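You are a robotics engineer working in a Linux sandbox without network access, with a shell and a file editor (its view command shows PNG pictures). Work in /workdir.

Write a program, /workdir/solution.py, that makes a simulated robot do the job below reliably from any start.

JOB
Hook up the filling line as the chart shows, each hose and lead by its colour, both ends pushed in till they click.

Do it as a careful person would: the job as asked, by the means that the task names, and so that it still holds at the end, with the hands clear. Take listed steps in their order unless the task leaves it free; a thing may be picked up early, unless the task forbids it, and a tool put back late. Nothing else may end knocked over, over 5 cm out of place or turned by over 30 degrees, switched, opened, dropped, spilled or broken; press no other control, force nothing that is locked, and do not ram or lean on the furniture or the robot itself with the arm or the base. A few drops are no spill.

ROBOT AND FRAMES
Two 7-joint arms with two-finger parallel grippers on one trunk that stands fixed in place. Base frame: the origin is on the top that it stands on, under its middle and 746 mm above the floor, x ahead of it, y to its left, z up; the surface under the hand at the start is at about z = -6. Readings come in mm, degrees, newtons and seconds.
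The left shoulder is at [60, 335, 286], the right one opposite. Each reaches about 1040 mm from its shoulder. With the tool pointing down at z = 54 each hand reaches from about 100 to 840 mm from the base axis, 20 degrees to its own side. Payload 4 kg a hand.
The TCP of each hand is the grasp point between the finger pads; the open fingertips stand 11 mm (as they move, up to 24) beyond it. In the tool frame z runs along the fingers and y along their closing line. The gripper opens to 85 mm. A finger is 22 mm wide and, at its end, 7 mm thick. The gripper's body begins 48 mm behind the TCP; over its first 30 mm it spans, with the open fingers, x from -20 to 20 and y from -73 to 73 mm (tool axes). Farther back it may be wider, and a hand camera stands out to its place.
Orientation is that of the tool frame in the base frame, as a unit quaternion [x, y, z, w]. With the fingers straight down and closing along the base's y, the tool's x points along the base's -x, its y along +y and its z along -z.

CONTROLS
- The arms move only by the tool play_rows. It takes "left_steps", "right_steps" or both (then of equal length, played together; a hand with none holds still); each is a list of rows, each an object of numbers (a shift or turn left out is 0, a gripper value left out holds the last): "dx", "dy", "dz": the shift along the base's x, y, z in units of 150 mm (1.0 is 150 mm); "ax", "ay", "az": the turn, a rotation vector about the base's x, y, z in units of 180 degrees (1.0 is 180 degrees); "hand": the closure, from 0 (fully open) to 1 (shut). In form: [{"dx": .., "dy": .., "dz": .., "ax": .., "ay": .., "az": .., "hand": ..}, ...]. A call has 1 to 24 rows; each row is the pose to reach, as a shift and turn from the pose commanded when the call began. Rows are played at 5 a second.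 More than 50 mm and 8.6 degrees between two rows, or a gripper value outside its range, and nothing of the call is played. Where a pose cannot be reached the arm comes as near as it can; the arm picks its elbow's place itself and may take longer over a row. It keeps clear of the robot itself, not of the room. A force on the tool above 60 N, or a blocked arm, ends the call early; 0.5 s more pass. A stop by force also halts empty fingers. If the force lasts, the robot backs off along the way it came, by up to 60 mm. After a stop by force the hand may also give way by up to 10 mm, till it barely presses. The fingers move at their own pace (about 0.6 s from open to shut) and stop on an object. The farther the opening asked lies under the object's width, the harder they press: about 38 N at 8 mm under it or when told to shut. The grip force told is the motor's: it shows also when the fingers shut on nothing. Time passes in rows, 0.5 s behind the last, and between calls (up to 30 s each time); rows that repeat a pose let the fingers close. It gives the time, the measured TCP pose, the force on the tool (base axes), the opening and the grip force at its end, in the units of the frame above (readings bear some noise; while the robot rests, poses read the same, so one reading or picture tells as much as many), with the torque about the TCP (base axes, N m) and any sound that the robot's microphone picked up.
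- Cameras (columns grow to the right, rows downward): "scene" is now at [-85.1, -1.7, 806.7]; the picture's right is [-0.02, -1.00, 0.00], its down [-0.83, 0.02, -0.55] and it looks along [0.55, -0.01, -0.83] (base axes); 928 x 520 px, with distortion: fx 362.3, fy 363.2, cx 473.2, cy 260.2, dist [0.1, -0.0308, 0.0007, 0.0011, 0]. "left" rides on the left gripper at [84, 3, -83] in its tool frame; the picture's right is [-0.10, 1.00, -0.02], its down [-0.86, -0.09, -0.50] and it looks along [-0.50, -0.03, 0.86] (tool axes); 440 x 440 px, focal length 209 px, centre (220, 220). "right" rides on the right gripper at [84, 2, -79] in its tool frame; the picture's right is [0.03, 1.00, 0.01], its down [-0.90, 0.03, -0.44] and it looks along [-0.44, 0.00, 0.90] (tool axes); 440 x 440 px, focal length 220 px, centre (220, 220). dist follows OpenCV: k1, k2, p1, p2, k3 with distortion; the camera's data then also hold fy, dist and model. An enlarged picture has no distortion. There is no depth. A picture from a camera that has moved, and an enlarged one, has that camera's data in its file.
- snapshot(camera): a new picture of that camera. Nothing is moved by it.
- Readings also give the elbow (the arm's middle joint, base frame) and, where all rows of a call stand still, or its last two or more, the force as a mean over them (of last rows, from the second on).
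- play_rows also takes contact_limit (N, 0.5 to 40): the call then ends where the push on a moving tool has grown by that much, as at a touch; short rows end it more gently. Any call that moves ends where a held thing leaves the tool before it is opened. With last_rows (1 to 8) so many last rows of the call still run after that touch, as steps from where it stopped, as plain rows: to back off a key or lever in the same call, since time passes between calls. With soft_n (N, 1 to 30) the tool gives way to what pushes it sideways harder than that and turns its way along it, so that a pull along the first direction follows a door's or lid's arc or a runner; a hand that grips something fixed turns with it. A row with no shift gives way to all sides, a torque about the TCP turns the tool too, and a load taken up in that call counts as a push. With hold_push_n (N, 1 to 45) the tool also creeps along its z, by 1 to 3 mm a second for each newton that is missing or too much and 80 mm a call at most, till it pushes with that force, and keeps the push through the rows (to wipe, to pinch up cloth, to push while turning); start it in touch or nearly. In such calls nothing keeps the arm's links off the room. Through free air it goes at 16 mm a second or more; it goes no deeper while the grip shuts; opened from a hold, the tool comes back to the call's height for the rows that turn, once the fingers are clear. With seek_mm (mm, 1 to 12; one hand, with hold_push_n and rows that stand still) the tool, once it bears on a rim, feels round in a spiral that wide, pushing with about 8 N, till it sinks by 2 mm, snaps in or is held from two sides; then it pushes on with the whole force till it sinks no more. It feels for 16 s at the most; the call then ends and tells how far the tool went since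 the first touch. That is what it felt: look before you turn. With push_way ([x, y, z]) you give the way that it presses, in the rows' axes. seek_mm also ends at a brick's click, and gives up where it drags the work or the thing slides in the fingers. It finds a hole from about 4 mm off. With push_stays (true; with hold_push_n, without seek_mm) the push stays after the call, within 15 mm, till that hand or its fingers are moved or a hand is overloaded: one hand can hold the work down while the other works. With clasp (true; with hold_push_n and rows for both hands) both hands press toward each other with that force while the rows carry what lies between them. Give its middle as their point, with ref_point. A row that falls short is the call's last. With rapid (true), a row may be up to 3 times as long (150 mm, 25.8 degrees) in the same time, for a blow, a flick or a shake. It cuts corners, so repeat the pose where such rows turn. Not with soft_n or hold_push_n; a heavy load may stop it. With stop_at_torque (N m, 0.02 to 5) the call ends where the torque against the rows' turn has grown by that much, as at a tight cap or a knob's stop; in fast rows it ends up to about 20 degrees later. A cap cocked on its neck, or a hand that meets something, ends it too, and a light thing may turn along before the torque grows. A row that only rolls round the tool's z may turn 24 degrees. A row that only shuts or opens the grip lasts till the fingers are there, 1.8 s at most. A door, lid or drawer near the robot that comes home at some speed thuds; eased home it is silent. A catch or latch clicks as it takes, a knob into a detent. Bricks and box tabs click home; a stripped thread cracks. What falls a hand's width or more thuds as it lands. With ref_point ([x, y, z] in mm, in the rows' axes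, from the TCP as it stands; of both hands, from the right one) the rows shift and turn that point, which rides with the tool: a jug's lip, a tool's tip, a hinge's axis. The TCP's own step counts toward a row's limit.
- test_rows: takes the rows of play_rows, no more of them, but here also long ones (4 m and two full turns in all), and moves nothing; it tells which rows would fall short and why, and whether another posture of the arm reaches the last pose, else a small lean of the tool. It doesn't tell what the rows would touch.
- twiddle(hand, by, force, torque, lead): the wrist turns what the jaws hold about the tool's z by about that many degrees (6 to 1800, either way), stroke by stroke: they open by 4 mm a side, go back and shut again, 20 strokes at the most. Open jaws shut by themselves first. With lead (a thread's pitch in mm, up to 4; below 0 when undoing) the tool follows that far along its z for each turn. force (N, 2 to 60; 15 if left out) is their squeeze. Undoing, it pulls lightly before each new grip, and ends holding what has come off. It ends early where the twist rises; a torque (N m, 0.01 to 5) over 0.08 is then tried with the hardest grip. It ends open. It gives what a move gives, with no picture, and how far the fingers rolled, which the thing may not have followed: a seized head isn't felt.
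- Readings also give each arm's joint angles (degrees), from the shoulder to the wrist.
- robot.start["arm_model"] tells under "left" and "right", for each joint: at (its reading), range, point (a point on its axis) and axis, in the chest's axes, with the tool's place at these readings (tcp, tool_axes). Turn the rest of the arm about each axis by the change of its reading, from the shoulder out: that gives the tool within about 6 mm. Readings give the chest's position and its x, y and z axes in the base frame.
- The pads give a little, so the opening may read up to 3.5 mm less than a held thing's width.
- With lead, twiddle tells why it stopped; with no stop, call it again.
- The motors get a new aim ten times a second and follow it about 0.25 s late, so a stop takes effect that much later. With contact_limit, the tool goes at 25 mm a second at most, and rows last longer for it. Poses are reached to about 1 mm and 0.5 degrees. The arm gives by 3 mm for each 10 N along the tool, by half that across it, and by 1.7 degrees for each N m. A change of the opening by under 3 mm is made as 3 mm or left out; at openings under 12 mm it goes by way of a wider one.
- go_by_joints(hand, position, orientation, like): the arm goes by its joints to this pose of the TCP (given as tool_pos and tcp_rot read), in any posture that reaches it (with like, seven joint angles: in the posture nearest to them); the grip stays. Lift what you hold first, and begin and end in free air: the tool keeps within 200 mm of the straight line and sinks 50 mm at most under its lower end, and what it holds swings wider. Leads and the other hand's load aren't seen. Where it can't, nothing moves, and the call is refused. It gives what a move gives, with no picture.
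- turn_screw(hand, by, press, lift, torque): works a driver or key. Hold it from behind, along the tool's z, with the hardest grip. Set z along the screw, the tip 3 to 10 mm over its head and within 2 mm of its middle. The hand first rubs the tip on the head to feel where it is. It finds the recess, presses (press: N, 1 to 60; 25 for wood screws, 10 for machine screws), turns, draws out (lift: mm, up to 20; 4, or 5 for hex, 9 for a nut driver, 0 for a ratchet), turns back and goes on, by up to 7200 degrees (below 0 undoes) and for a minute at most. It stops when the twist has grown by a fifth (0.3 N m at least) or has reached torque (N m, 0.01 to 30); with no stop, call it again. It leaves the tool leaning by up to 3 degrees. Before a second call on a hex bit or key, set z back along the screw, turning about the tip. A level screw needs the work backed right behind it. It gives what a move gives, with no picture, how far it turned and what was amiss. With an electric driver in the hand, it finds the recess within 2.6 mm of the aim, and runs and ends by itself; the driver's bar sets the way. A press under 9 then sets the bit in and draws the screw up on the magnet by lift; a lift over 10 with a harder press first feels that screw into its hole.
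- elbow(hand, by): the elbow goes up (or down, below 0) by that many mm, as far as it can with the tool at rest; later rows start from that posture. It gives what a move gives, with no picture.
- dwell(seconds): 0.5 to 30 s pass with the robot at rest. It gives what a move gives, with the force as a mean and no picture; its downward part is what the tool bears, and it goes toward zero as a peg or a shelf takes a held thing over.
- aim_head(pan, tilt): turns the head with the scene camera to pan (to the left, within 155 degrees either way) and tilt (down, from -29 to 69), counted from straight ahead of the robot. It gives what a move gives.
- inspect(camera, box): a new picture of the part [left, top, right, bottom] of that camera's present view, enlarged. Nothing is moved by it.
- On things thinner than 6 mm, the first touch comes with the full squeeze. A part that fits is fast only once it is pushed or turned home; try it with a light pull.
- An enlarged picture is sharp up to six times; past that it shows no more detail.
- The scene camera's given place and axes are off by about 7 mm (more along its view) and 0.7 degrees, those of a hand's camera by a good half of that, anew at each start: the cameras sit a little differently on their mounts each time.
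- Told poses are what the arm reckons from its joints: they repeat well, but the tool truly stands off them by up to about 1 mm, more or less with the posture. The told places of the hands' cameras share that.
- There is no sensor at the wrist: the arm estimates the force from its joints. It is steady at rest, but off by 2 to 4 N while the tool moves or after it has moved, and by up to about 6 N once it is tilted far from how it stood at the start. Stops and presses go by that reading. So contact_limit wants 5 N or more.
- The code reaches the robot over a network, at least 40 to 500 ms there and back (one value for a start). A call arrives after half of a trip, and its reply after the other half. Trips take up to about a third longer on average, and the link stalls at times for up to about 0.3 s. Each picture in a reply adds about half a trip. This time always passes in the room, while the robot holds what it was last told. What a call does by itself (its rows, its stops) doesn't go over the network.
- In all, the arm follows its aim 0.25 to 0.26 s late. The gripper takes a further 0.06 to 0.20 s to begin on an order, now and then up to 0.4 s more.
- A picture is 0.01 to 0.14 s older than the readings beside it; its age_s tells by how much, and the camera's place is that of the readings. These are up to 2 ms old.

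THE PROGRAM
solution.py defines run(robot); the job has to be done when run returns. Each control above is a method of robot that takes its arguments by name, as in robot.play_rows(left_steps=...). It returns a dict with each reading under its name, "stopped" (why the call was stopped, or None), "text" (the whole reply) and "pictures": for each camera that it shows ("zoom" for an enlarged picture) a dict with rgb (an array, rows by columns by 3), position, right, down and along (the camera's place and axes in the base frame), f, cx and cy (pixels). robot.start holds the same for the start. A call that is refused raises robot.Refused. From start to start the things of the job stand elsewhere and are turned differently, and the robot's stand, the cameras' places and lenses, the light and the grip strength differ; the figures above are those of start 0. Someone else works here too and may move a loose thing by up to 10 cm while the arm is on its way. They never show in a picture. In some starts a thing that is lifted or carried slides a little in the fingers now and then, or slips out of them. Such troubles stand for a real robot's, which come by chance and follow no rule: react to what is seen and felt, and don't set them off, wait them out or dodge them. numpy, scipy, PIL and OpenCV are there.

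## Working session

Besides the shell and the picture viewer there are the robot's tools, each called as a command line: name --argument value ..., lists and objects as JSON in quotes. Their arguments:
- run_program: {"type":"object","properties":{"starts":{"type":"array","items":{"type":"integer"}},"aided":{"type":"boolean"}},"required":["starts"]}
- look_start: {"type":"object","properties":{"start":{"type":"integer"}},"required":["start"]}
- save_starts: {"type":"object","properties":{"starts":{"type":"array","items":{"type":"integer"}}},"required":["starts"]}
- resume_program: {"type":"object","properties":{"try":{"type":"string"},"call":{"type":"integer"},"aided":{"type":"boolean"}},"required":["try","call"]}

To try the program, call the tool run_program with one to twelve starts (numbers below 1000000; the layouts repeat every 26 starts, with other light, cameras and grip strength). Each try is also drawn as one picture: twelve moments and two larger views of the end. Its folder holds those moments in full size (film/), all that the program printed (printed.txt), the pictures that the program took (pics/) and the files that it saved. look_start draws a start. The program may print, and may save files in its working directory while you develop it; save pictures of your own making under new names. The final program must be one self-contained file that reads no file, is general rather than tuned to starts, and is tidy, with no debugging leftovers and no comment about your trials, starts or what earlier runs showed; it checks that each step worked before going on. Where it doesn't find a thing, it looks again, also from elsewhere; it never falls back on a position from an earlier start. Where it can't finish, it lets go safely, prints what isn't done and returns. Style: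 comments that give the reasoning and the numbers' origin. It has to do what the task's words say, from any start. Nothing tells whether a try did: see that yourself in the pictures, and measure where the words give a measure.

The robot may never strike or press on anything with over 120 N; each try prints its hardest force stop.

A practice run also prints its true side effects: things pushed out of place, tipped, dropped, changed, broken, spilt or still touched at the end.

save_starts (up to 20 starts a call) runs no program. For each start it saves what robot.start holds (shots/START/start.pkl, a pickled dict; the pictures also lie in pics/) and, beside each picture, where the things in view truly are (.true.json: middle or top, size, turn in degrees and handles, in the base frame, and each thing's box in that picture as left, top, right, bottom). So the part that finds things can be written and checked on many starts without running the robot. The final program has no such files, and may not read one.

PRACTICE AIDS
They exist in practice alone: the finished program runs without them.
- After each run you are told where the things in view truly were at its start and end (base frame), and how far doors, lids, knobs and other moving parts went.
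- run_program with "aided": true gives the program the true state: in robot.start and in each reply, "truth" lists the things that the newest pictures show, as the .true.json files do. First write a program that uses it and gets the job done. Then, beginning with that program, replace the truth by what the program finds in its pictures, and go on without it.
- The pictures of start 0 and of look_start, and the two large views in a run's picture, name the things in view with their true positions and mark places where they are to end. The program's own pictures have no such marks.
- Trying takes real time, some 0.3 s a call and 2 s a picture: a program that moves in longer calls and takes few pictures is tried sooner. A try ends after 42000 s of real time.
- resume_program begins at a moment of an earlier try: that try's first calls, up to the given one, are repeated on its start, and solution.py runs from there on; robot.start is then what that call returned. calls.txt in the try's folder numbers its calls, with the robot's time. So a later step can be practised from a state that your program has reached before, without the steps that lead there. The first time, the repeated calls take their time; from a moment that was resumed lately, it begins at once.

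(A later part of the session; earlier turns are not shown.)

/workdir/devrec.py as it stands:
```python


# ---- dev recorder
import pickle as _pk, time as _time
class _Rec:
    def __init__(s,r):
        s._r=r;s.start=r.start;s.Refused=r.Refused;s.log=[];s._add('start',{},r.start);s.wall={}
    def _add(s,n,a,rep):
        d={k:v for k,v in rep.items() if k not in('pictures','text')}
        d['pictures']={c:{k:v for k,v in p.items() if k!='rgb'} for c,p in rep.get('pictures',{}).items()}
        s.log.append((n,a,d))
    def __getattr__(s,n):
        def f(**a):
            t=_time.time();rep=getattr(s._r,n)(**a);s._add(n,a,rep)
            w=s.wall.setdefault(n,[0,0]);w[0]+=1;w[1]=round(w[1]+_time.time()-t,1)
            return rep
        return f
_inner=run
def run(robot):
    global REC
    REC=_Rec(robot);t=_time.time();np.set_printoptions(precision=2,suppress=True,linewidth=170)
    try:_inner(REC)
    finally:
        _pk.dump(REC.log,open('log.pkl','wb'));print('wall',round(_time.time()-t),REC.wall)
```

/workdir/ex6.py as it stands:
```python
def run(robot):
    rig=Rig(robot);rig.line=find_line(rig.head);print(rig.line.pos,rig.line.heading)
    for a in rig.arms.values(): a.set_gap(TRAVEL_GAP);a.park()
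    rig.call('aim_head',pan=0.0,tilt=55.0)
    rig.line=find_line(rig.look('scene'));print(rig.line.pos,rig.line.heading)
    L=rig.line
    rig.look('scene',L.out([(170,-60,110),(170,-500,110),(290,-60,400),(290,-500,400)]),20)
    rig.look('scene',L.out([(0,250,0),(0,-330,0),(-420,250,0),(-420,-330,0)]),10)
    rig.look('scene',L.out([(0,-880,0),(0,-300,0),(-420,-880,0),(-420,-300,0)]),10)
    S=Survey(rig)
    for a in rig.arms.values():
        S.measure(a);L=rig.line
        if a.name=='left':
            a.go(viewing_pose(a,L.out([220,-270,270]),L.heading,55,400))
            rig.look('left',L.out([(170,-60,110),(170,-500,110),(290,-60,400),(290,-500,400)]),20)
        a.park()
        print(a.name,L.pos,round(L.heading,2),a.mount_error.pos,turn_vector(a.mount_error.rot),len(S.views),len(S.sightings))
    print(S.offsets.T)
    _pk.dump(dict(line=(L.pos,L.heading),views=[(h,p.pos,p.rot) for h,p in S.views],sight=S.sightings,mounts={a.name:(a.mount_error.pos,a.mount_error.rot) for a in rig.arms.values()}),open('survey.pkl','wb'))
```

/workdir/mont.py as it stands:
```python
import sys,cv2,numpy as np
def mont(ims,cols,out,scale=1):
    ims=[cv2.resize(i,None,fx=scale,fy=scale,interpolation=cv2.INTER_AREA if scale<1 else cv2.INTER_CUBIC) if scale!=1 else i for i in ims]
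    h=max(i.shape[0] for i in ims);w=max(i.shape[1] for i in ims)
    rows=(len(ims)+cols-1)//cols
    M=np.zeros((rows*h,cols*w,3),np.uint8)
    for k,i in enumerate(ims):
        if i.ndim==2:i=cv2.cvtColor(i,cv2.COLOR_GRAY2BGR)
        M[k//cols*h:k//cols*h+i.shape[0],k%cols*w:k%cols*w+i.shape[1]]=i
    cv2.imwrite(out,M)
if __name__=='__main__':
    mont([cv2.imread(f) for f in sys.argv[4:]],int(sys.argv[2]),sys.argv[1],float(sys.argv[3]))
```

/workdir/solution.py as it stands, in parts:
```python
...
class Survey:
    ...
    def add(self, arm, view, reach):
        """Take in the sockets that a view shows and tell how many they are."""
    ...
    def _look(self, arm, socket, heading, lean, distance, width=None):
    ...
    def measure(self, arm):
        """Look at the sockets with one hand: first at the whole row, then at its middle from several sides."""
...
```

View /workdir/v/a.png

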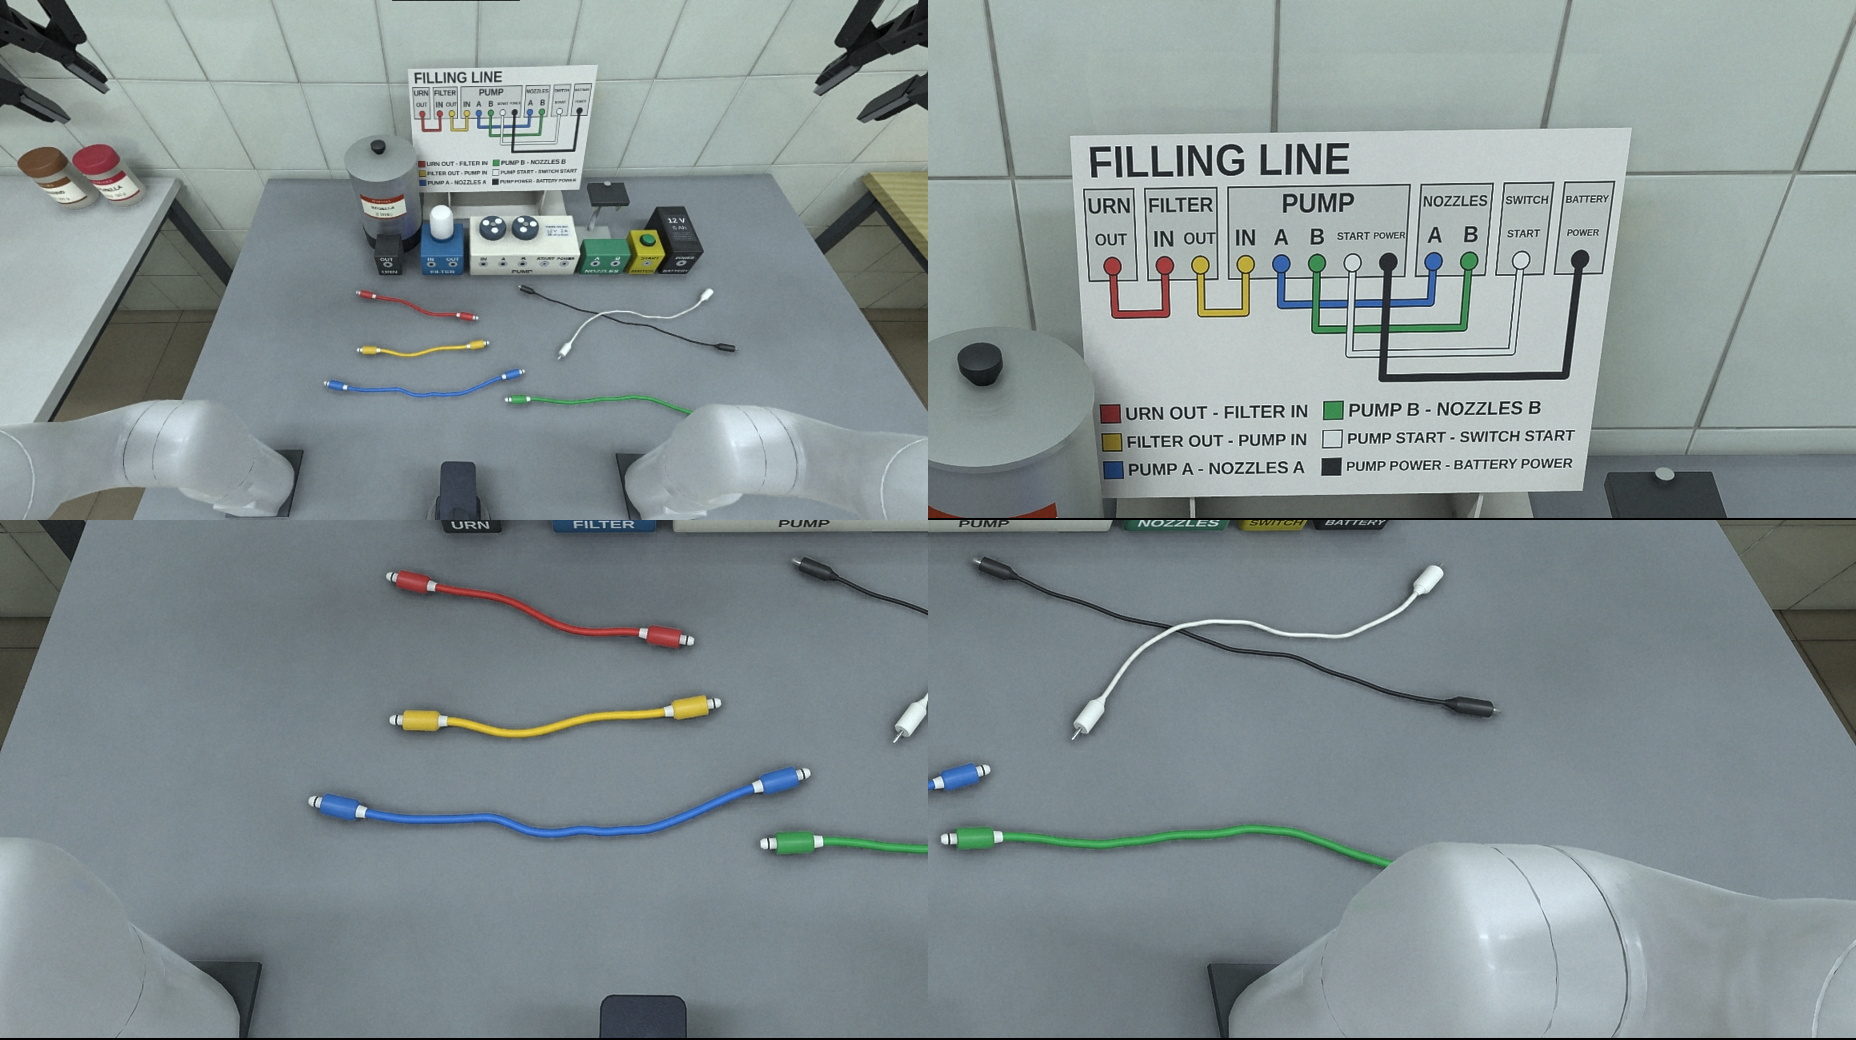

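View /workdir/runs/013_start24/pics/030_zoom.png

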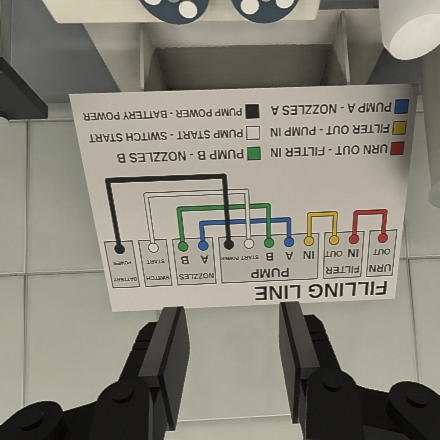

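```bash
cd /workdir && sed -i 's/Socket("NOZZLES A", -470, 4.5)/Socket("NOZZLES A", -475, 4.5)/' src/c_line.py && cat src/*.py ex6.py devrec.py > solution.py && cat runs/013_start24/printed.txt runs/013_start10/printed.txt && python3 mont.py v/a.png 2 1 runs/013_start10/pics/009_scene.png runs/013_start10/pics/010_zoom.png runs/013_start10/pics/011_zoom.png runs/013_start10/pics/012_zoom.png
```

```text
[480.93 164.36   0.  ] 0.3895953312342134
[481.24 164.85   0.  ] 0.19825539994772842
left [503.79 166.79  -6.84] 0.61 [-0.51  3.39  1.2 ] [ 0.   -0.08  0.09] 5 22
right [503.47 166.27  -6.28] 0.73 [1.27 1.8  3.5 ] [ 0.06  0.15 -0.11] 10 44
[[ 0.07  0.02  0.17 -0.06 -0.05 -0.02 -0.09 -0.17 -0.4   0.23  0.3   0.  ]
 [-0.14 -0.07 -0.02  0.07  0.26  0.45  0.69  0.96 -3.47  0.7   0.58  0.  ]
 [-0.11 -0.03 -0.14  0.03  0.02  0.    0.07  0.15  0.4  -0.16 -0.23 -0.  ]]
wall 46 {'play_rows': [2, 1.7], 'go_by_joints': [21, 28.9], 'aim_head': [1, 1.1], 'snapshot': [3, 3.4], 'inspect': [12, 9.0]}
[ 857.88 -197.51    0.  ] -91.97399196973271
[ 859.22 -197.21    0.  ] -91.91835012762678
left [ 862.18 -191.38   -4.96] -90.81 [-1.69 -1.46  6.18] [ 0.31 -0.41 -0.05] 5 21
right [ 861.47 -191.24   -4.5 ] -90.82 [ 0.22 -0.87  1.21] [ 0.05 -0.12  0.22] 10 42
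[[ 0.    0.    0.23  0.02 -0.11  0.16 -0.13 -0.24 -0.5   0.26  0.32 -0.  ]
 [-0.   -0.   -0.32 -0.03  0.25  0.54  0.67  1.   -3.53  0.84  0.57  0.  ]
 [-0.   -0.   -0.16 -0.01  0.05 -0.07  0.08  0.16  0.34 -0.2  -0.19 -0.  ]]
wall 47 {'play_rows': [2, 1.5], 'go_by_joints': [23, 31.8], 'aim_head': [1, 0.6], 'snapshot': [3, 3.4], 'inspect': [12, 7.6]}
```

View /workdir/v/a.png

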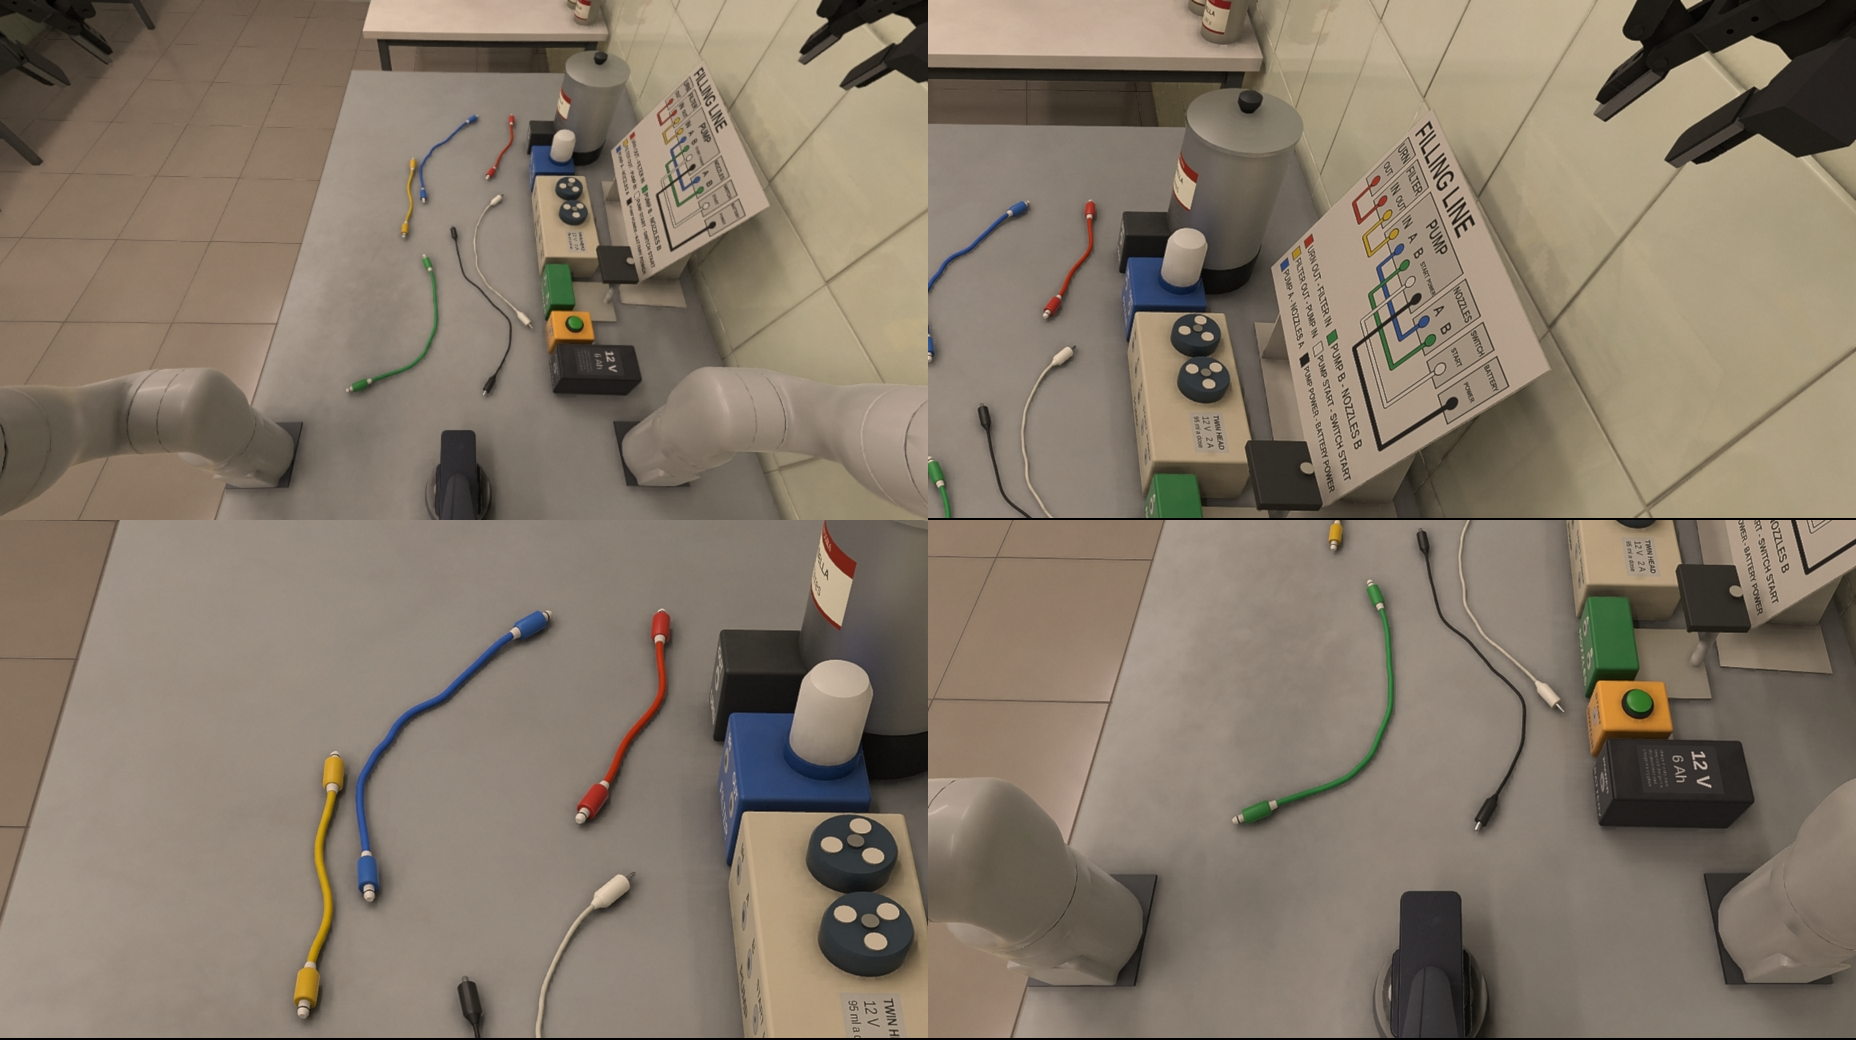

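```bash
cd /workdir && python3 - <<'E'
s=open('ex6.py').read()
s=s.replace("        S.measure(a);L=rig.line\n","        S.measure(a)\n        v=S._look(a,0 if a.name=='left' else 11,0,35,220,100)\n        if v is not None: S.add(a,v,9)\n        L=rig.line\n")
s=s.replace(";print(rig.line.pos,rig.line.heading)","").replace("print(S.offsets.T)","print(S.offsets.T[1])")
open('ex6.py','w').write(s)
E
cat src/*.py ex6.py devrec.py > solution.py
```

```text
(no output)
```

run_program --starts '[0,1,4,5,11,12,13,14,17,21,22,25]'

```text
start 0: the program ran to its end; ended at 67 s after 43 calls; force stops 0; side effects: none; picture: runs/014_start0/film.png
truly, at the start (base frame, mm): red hose middle [627.0, -101.0, -1.0]; red coupler middle [745.0, -89.0, 2.0], turned 101.0 degrees; red coupler middle [507.0, -100.0, 2.0], turned -93.0 degrees; yellow hose middle [769.0, 14.0, -1.0]; yellow coupler middle [884.0, 20.0, 2.0], turned -85.0 degrees; yellow coupler middle [654.0, 9.0, 2.0], turned 91.0 degrees; blue hose middle [735.0, 45.0, 1.0]; blue coupler middle [903.0, 66.0, 2.0], turned -71.0 degrees; blue coupler middle [574.0, 111.0, 2.0], turned 49.0 degrees; green hose middle [315.0, 116.0, -2.0]; green coupler middle [484.0, 58.0, 2.0], turned -115.0 degrees; green coupler middle [140.0, 158.0, 2.0], turned 77.0 degrees; white lead middle [387.0, 29.0, -3.0]; white plug middle [567.0, 60.0, 1.0], turned 129.0 degrees; white plug middle [202.0, 3.0, 1.0], turned -66.0 degrees; black lead middle [416.0, -95.0, -3.0]
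truly, at the end (base frame, mm): red hose middle [627.0, -101.0, -1.0]; red coupler middle [745.0, -89.0, 2.0], turned 101.0 degrees; red coupler middle [507.0, -100.0, 2.0], turned -93.0 degrees; yellow hose middle [769.0, 14.0, -1.0]; yellow coupler middle [884.0, 20.0, 2.0], turned -85.0 degrees; yellow coupler middle [654.0, 9.0, 2.0], turned 91.0 degrees; blue hose middle [735.0, 45.0, 1.0]; blue coupler middle [903.0, 66.0, 2.0], turned -71.0 degrees; blue coupler middle [574.0, 111.0, 2.0], turned 49.0 degrees; green hose middle [315.0, 116.0, -2.0]; green coupler middle [484.0, 58.0, 2.0], turned -115.0 degrees; green coupler middle [140.0, 158.0, 2.0], turned 77.0 degrees; white lead middle [387.0, 29.0, -3.0]; white plug middle [567.0, 60.0, 1.0], turned 129.0 degrees; white plug middle [202.0, 3.0, 1.0], turned -66.0 degrees; black lead middle [416.0, -95.0, -3.0]
left [ 828.52 -128.01   -5.1 ] -86.93 [-1.71 -3.02 -3.93] [ 0.12  0.09 -0.08] 5 21
right [ 828.06 -126.05   -5.  ] -86.74 [-2.58  3.46  3.06] [-0.21 -0.42  0.43] 11 46
[ 0.    0.    0.04 -0.02 -0.07 -0.05 -0.02  0.03  0.01 -0.04  0.03  0.07]
wall 53 {'play_rows': [2, 1.5], 'go_by_joints': [24, 34.6], 'aim_head': [1, 0.5], 'snapshot': [3, 3.1], 'inspect': [13, 10.7]}

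start 1: the program ran to its end; ended at 117 s after 56 calls; force stops 0; side effects: none; picture: runs/014_start1/film.png
truly, at the start (base frame, mm): red hose middle [303.0, 121.0, 0.0]; red coupler middle [258.0, 232.0, 4.0], turned -161.0 degrees; red coupler middle [362.0, 18.0, 4.0], turned 37.0 degrees; yellow hose middle [287.0, 128.0, 3.0]; yellow coupler middle [349.0, 225.0, 4.0], turned 149.0 degrees; yellow coupler middle [232.0, 27.0, 4.0], turned -29.0 degrees; blue hose middle [139.0, 83.0, 0.0]; blue coupler middle [161.0, 262.0, 4.0], turned 167.0 degrees; blue coupler middle [117.0, -96.0, 4.0], turned -6.0 degrees; green hose middle [216.0, -384.0, 0.0]; green coupler middle [201.0, -204.0, 4.0], turned -172.0 degrees; green coupler middle [206.0, -562.0, 4.0], turned 172.0 degrees; white lead middle [311.0, -321.0, -2.0]; white plug middle [324.0, -132.0, 2.0], turned -17.0 degrees; white plug middle [378.0, -496.0, 2.0], turned -147.0 degrees; black lead middle [277.0, -324.0, -2.0]
truly, at the end (base frame, mm): red hose middle [303.0, 121.0, 0.0]; red coupler middle [258.0, 232.0, 4.0], turned -161.0 degrees; red coupler middle [362.0, 18.0, 4.0], turned 37.0 degrees; yellow hose middle [287.0, 128.0, 3.0]; yellow coupler middle [349.0, 225.0, 4.0], turned 149.0 degrees; yellow coupler middle [232.0, 27.0, 4.0], turned -29.0 degrees; blue hose middle [139.0, 83.0, 0.0]; blue coupler middle [161.0, 262.0, 4.0], turned 167.0 degrees; blue coupler middle [117.0, -96.0, 4.0], turned -6.0 degrees; green hose middle [216.0, -384.0, 0.0]; green coupler middle [201.0, -204.0, 4.0], turned -172.0 degrees; white lead middle [311.0, -321.0, -2.0]; white plug middle [324.0, -132.0, 2.0], turned -17.0 degrees; white plug middle [378.0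, -496.0, 2.0], turned -147.0 degrees; black lead middle [277.0, -324.0, -2.0]; black plug middle [190.0, -141.0, 2.0], turned 47.0 degrees
left [430.14 195.1   -3.34] -0.48 [-3.63  3.2   5.87] [-0.02 -0.32 -0.28] 6 23
right [430.31 195.03  -3.32] -0.59 [-3.21 -0.66 -2.67] [-0.04  0.23 -0.16] 12 46
[ 0.08 -0.04 -0.08 -0.14 -0.15 -0.16 -0.07 -0.12 -0.02  0.    0.34  0.38]
wall 87 {'play_rows': [2, 1.8], 'go_by_joints': [36, 60.6], 'aim_head': [1, 1.2], 'snapshot': [3, 3.0], 'inspect': [14, 18.0]}

start 4: the program ran to its end; ended at 85 s after 43 calls; force stops 0; side effects: none; picture: runs/014_start4/film.png
truly, at the start (base frame, mm): red hose middle [728.0, 4.0, -4.0]; red coupler middle [828.0, 69.0, 0.0], turned 123.0 degrees; red coupler middle [632.0, -65.0, 0.0], turned -60.0 degrees; yellow hose middle [822.0, 94.0, -4.0]; yellow coupler middle [937.0, 101.0, 0.0], turned -90.0 degrees; yellow coupler middle [709.0, 74.0, 0.0], turned -71.0 degrees; blue hose middle [755.0, 238.0, -4.0]; blue coupler middle [924.0, 233.0, 0.0], turned -114.0 degrees; blue coupler middle [633.0, 137.0, 0.0], turned 156.0 degrees; green hose middle [170.0, -18.0, -4.0]; green coupler middle [339.0, 40.0, 0.0], turned 102.0 degrees; green coupler middle [6.0, -91.0, 0.0], turned 114.0 degrees; white lead middle [363.0, -25.0, -6.0]; white plug middle [555.0, -24.0, -2.0], turned -97.0 degrees; white plug middle [194.0, -99.0, -2.0], turned 133.0 degrees; black lead middle [278.0, 114.0, -6.0]
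truly, at the end (base frame, mm): red hose middle [728.0, 4.0, -4.0]; red coupler middle [828.0, 69.0, 0.0], turned 123.0 degrees; red coupler middle [632.0, -65.0, 0.0], turned -60.0 degrees; yellow hose middle [822.0, 94.0, -4.0]; yellow coupler middle [937.0, 101.0, 0.0], turned -90.0 degrees; yellow coupler middle [709.0, 74.0, 0.0], turned -71.0 degrees; blue hose middle [755.0, 238.0, -4.0]; blue coupler middle [924.0, 233.0, 0.0], turned -114.0 degrees; blue coupler middle [633.0, 137.0, 0.0], turned 156.0 degrees; green hose middle [170.0, -18.0, -4.0]; green coupler middle [339.0, 40.0, 0.0], turned 102.0 degrees; green coupler middle [6.0, -91.0, 0.0], turned 114.0 degrees; white lead middle [363.0, -25.0, -6.0]; white plug middle [555.0, -24.0, -2.0], turned -97.0 degrees; white plug middle [194.0, -99.0, -2.0], turned 133.0 degrees; black lead middle [278.0, 114.0, -6.0]
left [831.86 -82.07  -9.81] -84.02 [ -1.64  -0.04 -11.35] [ 0.01 -0.02  0.21] 5 21
right [831.48 -81.43  -9.09] -83.92 [ 4.43  2.16 -2.61] [-0.05 -0.25 -0.21] 11 44
[ 0.   -0.   -0.2  -0.09 -0.05 -0.1  -0.09  0.06  0.14  0.13  0.09  0.1 ]
wall 68 {'play_rows': [2, 2.3], 'go_by_joints': [24, 39.9], 'aim_head': [1, 0.7], 'snapshot': [3, 6.6], 'inspect': [13, 16.0]}

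start 5: the program ran to its end; ended at 86 s after 47 calls; force stops 0; side effects: none; picture: runs/014_start5/film.png
truly, at the start (base frame, mm): red hose middle [442.0, 214.0, 0.0]; red coupler middle [514.0, 310.0, 3.0], turned 139.0 degrees; red coupler middle [381.0, 111.0, 3.0], turned -30.0 degrees; yellow hose middle [299.0, 149.0, 4.0]; yellow coupler middle [363.0, 242.0, 3.0], turned -51.0 degrees; yellow coupler middle [252.0, 44.0, 3.0], turned 169.0 degrees; blue hose middle [294.0, 167.0, -1.0]; blue coupler middle [247.0, 341.0, 3.0], turned 18.0 degrees; blue coupler middle [343.0, -6.0, 3.0], turned 16.0 degrees; green hose middle [196.0, -286.0, -1.0]; green coupler middle [195.0, -107.0, 3.0], turned 176.0 degrees; green coupler middle [231.0, -462.0, 3.0], turned -161.0 degrees; white lead middle [437.0, -243.0, -2.0]; white plug middle [412.0, -53.0, 2.0], turned 2.0 degrees; white plug middle [411.0, -435.0, 2.0], turned 157.0 degrees; black lead middle [347.0, -289.0, -2.0]
truly, at the end (base frame, mm): red hose middle [442.0, 214.0, 0.0]; red coupler middle [514.0, 310.0, 3.0], turned 139.0 degrees; red coupler middle [381.0, 111.0, 3.0], turned -30.0 degrees; yellow hose middle [299.0, 149.0, 4.0]; yellow coupler middle [363.0, 242.0, 3.0], turned -51.0 degrees; yellow coupler middle [252.0, 44.0, 3.0], turned 169.0 degrees; blue hose middle [294.0, 167.0, -1.0]; blue coupler middle [247.0, 341.0, 3.0], turned 18.0 degrees; blue coupler middle [343.0, -6.0, 3.0], turned 16.0 degrees; green hose middle [196.0, -286.0, -1.0]; green coupler middle [195.0, -107.0, 3.0], turned 176.0 degrees; green coupler middle [231.0, -462.0, 3.0], turned -161.0 degrees; white lead middle [437.0, -243.0, -2.0]; white plug middle [412.0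, -53.0, 2.0], turned 2.0 degrees; white plug middle [411.0, -435.0, 2.0], turned 157.0 degrees; black lead middle [347.0, -289.0, -2.0]
left [516.57 193.96  -3.92] -5.43 [-2.62 -4.26 -3.44] [0.07 0.06 0.34] 6 25
right [516.61 193.73  -2.95] -5.49 [ 1.81 -3.79  6.36] [ 0.02  0.16 -0.16] 12 49
[-0.05 -0.04 -0.02  0.05  0.06  0.1   0.02  0.   -0.06 -0.06 -0.03  0.02]
wall 67 {'play_rows': [2, 1.7], 'go_by_joints': [27, 42.6], 'aim_head': [1, 1.0], 'snapshot': [3, 5.8], 'inspect': [14, 13.8]}

start 11: the program ran to its end; ended at 90 s after 49 calls; force stops 0; side effects: none; picture: runs/014_start11/film.png
truly, at the start (base frame, mm): red hose middle [392.0, 27.0, -3.0]; red coupler middle [356.0, 140.0, -1.0], turned 2.0 degrees; red coupler middle [414.0, -91.0, -2.0], turned -173.0 degrees; yellow hose middle [386.0, 83.0, -5.0]; yellow coupler middle [311.0, 169.0, -2.0], turned -133.0 degrees; yellow coupler middle [438.0, -17.0, -2.0], turned 20.0 degrees; blue hose middle [199.0, 3.0, -5.0]; blue coupler middle [192.0, 176.0, -2.0], turned -165.0 degrees; blue coupler middle [139.0, -163.0, -2.0], turned -34.0 degrees; green hose middle [297.0, -471.0, -5.0]; green coupler middle [239.0, -300.0, -2.0], turned 22.0 degrees; green coupler middle [338.0, -645.0, -2.0], turned -170.0 degrees; white lead middle [467.0, -487.0, -7.0]; white plug middle [388.0, -318.0, -3.0], turned -136.0 degrees; white plug middle [435.0, -663.0, -3.0], turned -50.0 degrees; black lead middle [363.0, -340.0, -7.0]
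truly, at the end (base frame, mm): red hose middle [392.0, 27.0, -3.0]; red coupler middle [356.0, 140.0, -1.0], turned 2.0 degrees; red coupler middle [414.0, -91.0, -2.0], turned -173.0 degrees; yellow hose middle [386.0, 83.0, -5.0]; yellow coupler middle [311.0, 169.0, -2.0], turned -133.0 degrees; yellow coupler middle [438.0, -17.0, -2.0], turned 20.0 degrees; blue hose middle [199.0, 3.0, -5.0]; blue coupler middle [192.0, 176.0, -2.0], turned -165.0 degrees; blue coupler middle [139.0, -163.0, -2.0], turned -34.0 degrees; green hose middle [297.0, -471.0, -5.0]; green coupler middle [239.0, -300.0, -2.0], turned 22.0 degrees; green coupler middle [338.0, -645.0, -2.0], turned -170.0 degrees; white lead middle [467.0, -487.0, -7.0]; white plug middle [388.0, -318.0, -3.0], turned -136.0 degrees; white plug middle [435.0, -663.0, -3.0], turned -50.0 degrees; black lead middle [363.0, -340.0, -7.0]
left [487.96 107.04  -9.77] 0.43 [-0.29  0.18  3.31] [ 0.06  0.13 -0.19] 6 24
right [487.01 106.99  -9.41] 0.52 [1.47 0.57 0.67] [-0.12  0.05  0.13] 12 48
[-0.31 -0.11 -0.04  0.05  0.03 -0.01  0.04 -0.02 -0.02 -0.02  0.21  0.21]
wall 72 {'play_rows': [2, 1.6], 'go_by_joints': [29, 47.0], 'aim_head': [1, 4.1], 'snapshot': [3, 3.8], 'inspect': [14, 13.6]}

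start 12: the program ran to its end; ended at 87 s after 50 calls; force stops 0; side effects: none; picture: runs/014_start12/film.png
truly, at the start (base frame, mm): red hose middle [382.0, 65.0, -2.0]; red coupler middle [322.0, 167.0, 1.0], turned -149.0 degrees; red coupler middle [418.0, -49.0, 1.0], turned 11.0 degrees; yellow hose middle [347.0, 104.0, 2.0]; yellow coupler middle [356.0, 218.0, 1.0], turned 178.0 degrees; yellow coupler middle [351.0, -11.0, 1.0], turned 1.0 degrees; blue hose middle [178.0, -39.0, -3.0]; blue coupler middle [215.0, 138.0, 1.0], turned -1.0 degrees; blue coupler middle [136.0, -214.0, 1.0], turned 145.0 degrees; green hose middle [303.0, -540.0, -3.0]; green coupler middle [357.0, -369.0, 1.0], turned 172.0 degrees; green coupler middle [215.0, -695.0, 1.0], turned -32.0 degrees; white lead middle [391.0, -229.0, -4.0]; white plug middle [268.0, -93.0, 0.0], turned -107.0 degrees; white plug middle [429.0, -409.0, 0.0], turned -16.0 degrees; black lead middle [276.0, -298.0, -4.0]
truly, at the end (base frame, mm): red hose middle [382.0, 65.0, -2.0]; red coupler middle [322.0, 167.0, 1.0], turned -149.0 degrees; red coupler middle [418.0, -49.0, 1.0], turned 11.0 degrees; yellow hose middle [347.0, 104.0, 2.0]; yellow coupler middle [356.0, 218.0, 1.0], turned 178.0 degrees; yellow coupler middle [351.0, -11.0, 1.0], turned 1.0 degrees; blue hose middle [178.0, -39.0, -3.0]; blue coupler middle [215.0, 138.0, 1.0], turned -1.0 degrees; blue coupler middle [136.0, -214.0, 1.0], turned 145.0 degrees; green hose middle [303.0, -540.0, -3.0]; green coupler middle [357.0, -369.0, 1.0], turned 172.0 degrees; green coupler middle [215.0, -695.0, 1.0], turned -32.0 degrees; white lead middle [391.0, -229.0, -4.0]; white plug middle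 [268.0, -93.0, 0.0], turned -107.0 degrees; white plug middle [429.0, -409.0, 0.0], turned -16.0 degrees; black lead middle [276.0, -298.0, -4.0]
left [491.84 124.21  -5.45] -0.92 [-0.67 -0.57 -4.3 ] [ 0.05 -0.05  0.15] 6 23
right [491.88 124.05  -6.17] -0.94 [ 3.67  5.53 -1.51] [ 0.02 -0.09 -0.24] 12 46
[-0.09 -0.05 -0.09 -0.14 -0.08 -0.04  0.08  0.08  0.16  0.   -0.01  0.17]
wall 65 {'play_rows': [2, 2.4], 'go_by_joints': [30, 44.1], 'aim_head': [1, 1.2], 'snapshot': [3, 3.3], 'inspect': [14, 11.2]}

start 13: the program ran to its end; ended at 84 s after 49 calls; force stops 0; side effects: none; picture: runs/014_start13/film.png
truly, at the start (base frame, mm): red hose middle [423.0, 78.0, -5.0]; red coupler middle [447.0, 195.0, -1.0], turned -6.0 degrees; red coupler middle [390.0, -38.0, -1.0], turned -18.0 degrees; yellow hose middle [396.0, 198.0, -5.0]; yellow coupler middle [447.0, 301.0, -1.0], turned 153.0 degrees; yellow coupler middle [345.0, 95.0, -1.0], turned -25.0 degrees; blue hose middle [180.0, 107.0, -5.0]; blue coupler middle [201.0, 281.0, -1.0], turned -21.0 degrees; blue coupler middle [237.0, -53.0, -1.0], turned -145.0 degrees; green hose middle [154.0, -352.0, -5.0]; green coupler middle [194.0, -176.0, -1.0], turned -2.0 degrees; white lead middle [372.0, -339.0, -6.0]; white plug middle [364.0, -148.0, -2.0], turned -174.0 degrees; white plug middle [405.0, -522.0, -3.0], turned 27.0 degrees; black lead middle [337.0, -401.0, -4.0]; black plug middle [399.0, -204.0, -2.0], turned -20.0 degrees
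truly, at the end (base frame, mm): red hose middle [423.0, 78.0, -5.0]; red coupler middle [447.0, 195.0, -1.0], turned -6.0 degrees; red coupler middle [390.0, -38.0, -1.0], turned -18.0 degrees; yellow hose middle [396.0, 198.0, -5.0]; yellow coupler middle [447.0, 301.0, -1.0], turned 153.0 degrees; yellow coupler middle [345.0, 95.0, -1.0], turned -25.0 degrees; blue hose middle [180.0, 107.0, -5.0]; blue coupler middle [201.0, 281.0, -1.0], turned -21.0 degrees; blue coupler middle [237.0, -53.0, -1.0], turned -145.0 degrees; green hose middle [154.0, -352.0, -5.0]; green coupler middle [194.0, -176.0, -1.0], turned -2.0 degrees; white lead middle [372.0, -339.0, -6.0]; white plug middle [364.0, -148.0, -2.0], turned -174.0 degrees; white plug middle [405.0, -522.0, -3.0], turned 27.0 degrees; black lead middle [337.0, -401.0, -4.0]; black plug middle [399.0, -204.0, -2.0], turned -20.0 degrees
left [504.02 173.14  -8.72] -1.7 [ 1.09 -1.35 -0.69] [0.15 0.14 0.39] 6 22
right [503.77 173.14  -8.56] -1.72 [-3.46  1.01  1.68] [ 0.02 -0.05  0.41] 12 48
[ 0.08 -0.    0.01  0.03 -0.01 -0.04 -0.07 -0.07 -0.04  0.01  0.04  0.07]
wall 67 {'play_rows': [2, 1.6], 'go_by_joints': [29, 48.7], 'aim_head': [1, 0.5], 'snapshot': [3, 3.3], 'inspect': [14, 10.2]}

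start 14: the program ran to its end; ended at 72 s after 44 calls; force stops 0; side effects: none; picture: runs/014_start14/film.png
truly, at the start (base frame, mm): red hose middle [730.0, -39.0, -4.0]; red coupler middle [849.0, -51.0, -1.0], turned 88.0 degrees; red coupler middle [613.0, -13.0, -1.0], turned -106.0 degrees; yellow hose middle [777.0, 93.0, -4.0]; yellow coupler middle [891.0, 80.0, -1.0], turned -92.0 degrees; yellow coupler middle [667.0, 122.0, -1.0], turned 74.0 degrees; blue hose middle [751.0, 201.0, -5.0]; blue coupler middle [899.0, 127.0, -1.0], turned -142.0 degrees; blue coupler middle [606.0, 148.0, -1.0], turned 137.0 degrees; green hose middle [332.0, 161.0, -5.0]; green coupler middle [482.0, 249.0, -1.0], turned 136.0 degrees; green coupler middle [165.0, 161.0, -1.0], turned -109.0 degrees; white lead middle [284.0, 47.0, -5.0]; white plug middle [466.0, -12.0, -2.0], turned -120.0 degrees; white plug middle [109.0, 11.0, -2.0], turned 127.0 degrees; black lead middle [242.0, -23.0, -6.0]
truly, at the end (base frame, mm): red hose middle [730.0, -39.0, -4.0]; red coupler middle [849.0, -51.0, -1.0], turned 88.0 degrees; red coupler middle [613.0, -13.0, -1.0], turned -106.0 degrees; yellow hose middle [777.0, 93.0, -4.0]; yellow coupler middle [891.0, 80.0, -1.0], turned -92.0 degrees; yellow coupler middle [667.0, 122.0, -1.0], turned 74.0 degrees; blue hose middle [751.0, 201.0, -5.0]; blue coupler middle [899.0, 127.0, -1.0], turned -142.0 degrees; blue coupler middle [606.0, 148.0, -1.0], turned 137.0 degrees; green hose middle [332.0, 161.0, -5.0]; green coupler middle [482.0, 249.0, -1.0], turned 136.0 degrees; green coupler middle [165.0, 161.0, -1.0], turned -109.0 degrees; white lead middle [284.0, 47.0, -5.0]; white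 plug middle [466.0, -12.0, -2.0], turned -120.0 degrees; white plug middle [109.0, 11.0, -2.0], turned 127.0 degrees; black lead middle [242.0, -23.0, -6.0]
left [ 821.96 -119.07   -7.71] -87.1 [1.82 3.18 2.1 ] [-0.19 -0.09 -0.07] 5 20
right [ 821.99 -120.12   -7.8 ] -87.22 [ 0.32 -0.6   1.96] [ 0.14 -0.22 -0.19] 11 44
[ 0.    0.    0.    0.16  0.12  0.06 -0.01 -0.07 -0.14 -0.07 -0.03 -0.02]
wall 58 {'play_rows': [2, 1.9], 'go_by_joints': [25, 38.8], 'aim_head': [1, 1.0], 'snapshot': [3, 2.4], 'inspect': [13, 11.7]}

start 17: the program ran to its end; ended at 98 s after 48 calls; force stops 0; side effects: none; picture: runs/014_start17/film.png
truly, at the start (base frame, mm): red hose middle [444.0, 107.0, 3.0]; red coupler middle [469.0, 225.0, 7.0], turned -12.0 degrees; red coupler middle [420.0, -11.0, 7.0], turned 167.0 degrees; yellow hose middle [336.0, 150.0, 4.0]; yellow coupler middle [369.0, 260.0, 7.0], turned 165.0 degrees; yellow coupler middle [320.0, 36.0, 7.0], turned -6.0 degrees; blue hose middle [266.0, 223.0, 3.0]; blue coupler middle [328.0, 391.0, 7.0], turned -24.0 degrees; blue coupler middle [245.0, 48.0, 7.0], turned -177.0 degrees; green hose middle [299.0, -438.0, 3.0]; green coupler middle [361.0, -275.0, 7.0], turned -33.0 degrees; green coupler middle [292.0, -616.0, 7.0], turned -173.0 degrees; white lead middle [426.0, -216.0, 3.0]; white plug middle [465.0, -23.0, 6.0], turned 169.0 degrees; white plug middle [393.0, -408.0, 6.0], turned -9.0 degrees; black lead middle [432.0, -321.0, 4.0]
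truly, at the end (base frame, mm): red hose middle [444.0, 107.0, 3.0]; red coupler middle [469.0, 225.0, 7.0], turned -12.0 degrees; red coupler middle [420.0, -11.0, 7.0], turned 167.0 degrees; yellow hose middle [336.0, 150.0, 4.0]; yellow coupler middle [369.0, 260.0, 7.0], turned 165.0 degrees; yellow coupler middle [320.0, 36.0, 7.0], turned -6.0 degrees; blue hose middle [266.0, 223.0, 3.0]; blue coupler middle [328.0, 391.0, 7.0], turned -24.0 degrees; blue coupler middle [245.0, 48.0, 7.0], turned -177.0 degrees; green hose middle [299.0, -438.0, 3.0]; green coupler middle [361.0, -275.0, 7.0], turned -33.0 degrees; green coupler middle [292.0, -616.0, 7.0], turned -173.0 degrees; white lead middle [426.0, -216.0, 3.0]; white plug middle [465.0, -23.0, 6.0], turned 169.0 degrees; white plug middle [393.0, -408.0, 6.0], turned -9.0 degrees; black lead middle [432.0, -321.0, 4.0]
left [522.86 179.67  -0.83] -5.0 [ 3.89 -1.88 -5.04] [0.06 0.19 0.09] 6 24
right [522.78 179.82  -0.04] -5.04 [ 0.95 -5.39  3.81] [ 0.24  0.03 -0.09] 12 47
[-0.05 -0.04 -0.04 -0.04 -0.01  0.03 -0.02 -0.01 -0.01  0.    0.07  0.14]
wall 75 {'play_rows': [2, 2.1], 'go_by_joints': [28, 50.4], 'aim_head': [1, 1.2], 'snapshot': [3, 3.1], 'inspect': [14, 16.2]}

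start 21: the program ran to its end; ended at 79 s after 46 calls; force stops 0; side effects: none; picture: runs/014_start21/film.png
truly, at the start (base frame, mm): red hose middle [444.0, 109.0, 3.0]; red coupler middle [434.0, 228.0, 6.0], turned -175.0 degrees; red coupler middle [459.0, -8.0, 6.0], turned 3.0 degrees; yellow hose middle [256.0, 228.0, 3.0]; yellow coupler middle [206.0, 331.0, 6.0], turned 30.0 degrees; yellow coupler middle [287.0, 119.0, 6.0], turned -168.0 degrees; blue hose middle [329.0, 230.0, 2.0]; blue coupler middle [258.0, 395.0, 6.0], turned -157.0 degrees; blue coupler middle [398.0, 65.0, 6.0], turned 18.0 degrees; green hose middle [140.0, -248.0, 2.0]; green coupler middle [169.0, -89.0, 6.0], turned -35.0 degrees; green coupler middle [218.0, -400.0, 6.0], turned -132.0 degrees; white lead middle [425.0, -303.0, 4.0]; white plug middle [392.0, -119.0, 5.0], turned -7.0 degrees; white plug middle [466.0, -488.0, 5.0], turned -166.0 degrees; black lead middle [403.0, -252.0, 1.0]
truly, at the end (base frame, mm): red hose middle [444.0, 109.0, 3.0]; red coupler middle [434.0, 228.0, 6.0], turned -175.0 degrees; red coupler middle [459.0, -8.0, 6.0], turned 3.0 degrees; yellow hose middle [256.0, 228.0, 3.0]; yellow coupler middle [206.0, 331.0, 6.0], turned 30.0 degrees; yellow coupler middle [287.0, 119.0, 6.0], turned -168.0 degrees; blue hose middle [329.0, 230.0, 2.0]; blue coupler middle [258.0, 395.0, 6.0], turned -157.0 degrees; blue coupler middle [398.0, 65.0, 6.0], turned 18.0 degrees; green hose middle [140.0, -248.0, 2.0]; green coupler middle [169.0, -89.0, 6.0], turned -35.0 degrees; green coupler middle [218.0, -400.0, 6.0], turned -132.0 degrees; white lead middle [425.0, -303.0, 4.0]; white plug middle [392.0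, -119.0, 5.0], turned -7.0 degrees; white plug middle [466.0, -488.0, 5.0], turned -166.0 degrees; black lead middle [403.0, -252.0, 1.0]
left [471.03 238.54  -1.67] 5.52 [-1.73  2.21  0.86] [-0.05  0.14  0.19] 6 22
right [470.86 238.93  -2.89] 5.6 [ -1.44  -0.74 -13.67] [ 0.04 -0.03  0.08] 12 45
[-0.21 -0.12 -0.1  -0.09 -0.08 -0.06 -0.02  0.05  0.17  0.17  0.15  0.14]
wall 60 {'play_rows': [2, 1.4], 'go_by_joints': [26, 42.1], 'aim_head': [1, 0.6], 'snapshot': [3, 2.7], 'inspect': [14, 10.9]}

start 22: the program ran to its end; ended at 87 s after 47 calls; force stops 0; side effects: none; picture: runs/014_start22/film.png
truly, at the start (base frame, mm): red hose middle [420.0, 117.0, -2.0]; red coupler middle [438.0, 236.0, 2.0], turned -12.0 degrees; red coupler middle [416.0, -2.0, 2.0], turned -180.0 degrees; yellow hose middle [333.0, 177.0, -1.0]; yellow coupler middle [364.0, 288.0, 2.0], turned -13.0 degrees; yellow coupler middle [284.0, 74.0, 1.0], turned 154.0 degrees; blue hose middle [231.0, 295.0, -2.0]; blue coupler middle [240.0, 475.0, 2.0], turned -10.0 degrees; blue coupler middle [260.0, 120.0, 2.0], turned 15.0 degrees; green hose middle [262.0, -258.0, -2.0]; green coupler middle [164.0, -118.0, 2.0], turned -126.0 degrees; green coupler middle [261.0, -423.0, 2.0], turned -23.0 degrees; white lead middle [303.0, -152.0, -2.0]; white plug middle [387.0, 4.0, 0.0], turned 122.0 degrees; white plug middle [357.0, -316.0, 0.0], turned 45.0 degrees; black lead middle [295.0, -259.0, -4.0]
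truly, at the end (base frame, mm): red hose middle [420.0, 117.0, -2.0]; red coupler middle [438.0, 236.0, 2.0], turned -12.0 degrees; red coupler middle [416.0, -2.0, 2.0], turned -180.0 degrees; yellow hose middle [333.0, 177.0, -1.0]; yellow coupler middle [364.0, 288.0, 2.0], turned -13.0 degrees; yellow coupler middle [284.0, 74.0, 1.0], turned 154.0 degrees; blue hose middle [231.0, 295.0, -2.0]; blue coupler middle [240.0, 475.0, 2.0], turned -10.0 degrees; blue coupler middle [260.0, 120.0, 2.0], turned 15.0 degrees; green hose middle [262.0, -258.0, -2.0]; green coupler middle [164.0, -118.0, 2.0], turned -126.0 degrees; green coupler middle [261.0, -423.0, 2.0], turned -23.0 degrees; white lead middle [303.0, -152.0, -2.0]; white plug middle [387.0, 4.0, 0.0], turned 122.0 degrees; white plug middle [357.0, -316.0, 0.0], turned 45.0 degrees; black lead middle [295.0, -259.0, -4.0]
left [489.17 279.94  -5.98] -0.88 [-3.39  3.56 -2.91] [-0.28  0.1   0.1 ] 6 23
right [488.65 280.51  -5.84] -0.88 [1.12 0.82 0.15] [ 0.19 -0.29 -0.01] 12 48
[ 0.06 -0.07 -0.09 -0.11 -0.08 -0.06  0.    0.02  0.05  0.11 -0.02  0.19]
wall 64 {'play_rows': [2, 2.3], 'go_by_joints': [27, 44.4], 'aim_head': [1, 0.7], 'snapshot': [3, 3.4], 'inspect': [14, 10.7]}

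start 25: the program ran to its end; ended at 111 s after 49 calls; force stops 0; side effects: none; picture: runs/014_start25/film.png
truly, at the start (base frame, mm): red hose middle [356.0, 97.0, -2.0]; red coupler middle [365.0, 217.0, 2.0], turned 171.0 degrees; red coupler middle [356.0, -23.0, 2.0], turned -179.0 degrees; yellow hose middle [300.0, 201.0, -2.0]; yellow coupler middle [333.0, 310.0, 2.0], turned 160.0 degrees; yellow coupler middle [275.0, 89.0, 2.0], turned -11.0 degrees; blue hose middle [190.0, 87.0, -2.0]; blue coupler middle [221.0, 262.0, 2.0], turned 175.0 degrees; blue coupler middle [142.0, -86.0, 2.0], turned -17.0 degrees; green hose middle [296.0, -403.0, -1.0]; green coupler middle [210.0, -244.0, 2.0], turned 32.0 degrees; green coupler middle [373.0, -565.0, 2.0], turned -154.0 degrees; white lead middle [418.0, -318.0, -4.0]; white plug middle [407.0, -129.0, 0.0], turned -161.0 degrees; white plug middle [381.0, -508.0, 0.0], turned -11.0 degrees; black lead middle [308.0, -355.0, -4.0]
truly, at the end (base frame, mm): red hose middle [356.0, 97.0, -2.0]; red coupler middle [365.0, 217.0, 2.0], turned 171.0 degrees; red coupler middle [356.0, -23.0, 2.0], turned -179.0 degrees; yellow hose middle [300.0, 201.0, -2.0]; yellow coupler middle [333.0, 310.0, 2.0], turned 160.0 degrees; yellow coupler middle [275.0, 89.0, 2.0], turned -11.0 degrees; blue hose middle [190.0, 87.0, -2.0]; blue coupler middle [221.0, 262.0, 2.0], turned 175.0 degrees; blue coupler middle [142.0, -86.0, 2.0], turned -17.0 degrees; green hose middle [296.0, -403.0, -1.0]; green coupler middle [210.0, -244.0, 2.0], turned 32.0 degrees; green coupler middle [373.0, -565.0, 2.0], turned -154.0 degrees; white lead middle [418.0, -318.0, -4.0]; white plug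 middle [407.0, -129.0, 0.0], turned -161.0 degrees; white plug middle [381.0, -508.0, 0.0], turned -11.0 degrees; black lead middle [308.0, -355.0, -4.0]
left [467.54 210.31  -7.07] -0.61 [-0.96  0.61 -3.36] [-0.34  0.25  0.04] 6 23
right [467.82 209.6   -6.22] -0.68 [ 4.09 -1.61  1.34] [-0.13  0.36  0.06] 12 46
[-0.03  0.03  0.03  0.12  0.08  0.08 -0.   -0.01 -0.08 -0.02 -0.09 -0.1 ]
wall 81 {'play_rows': [2, 1.7], 'go_by_joints': [29, 55.1], 'aim_head': [1, 0.7], 'snapshot': [3, 3.7], 'inspect': [14, 17.0]}
```

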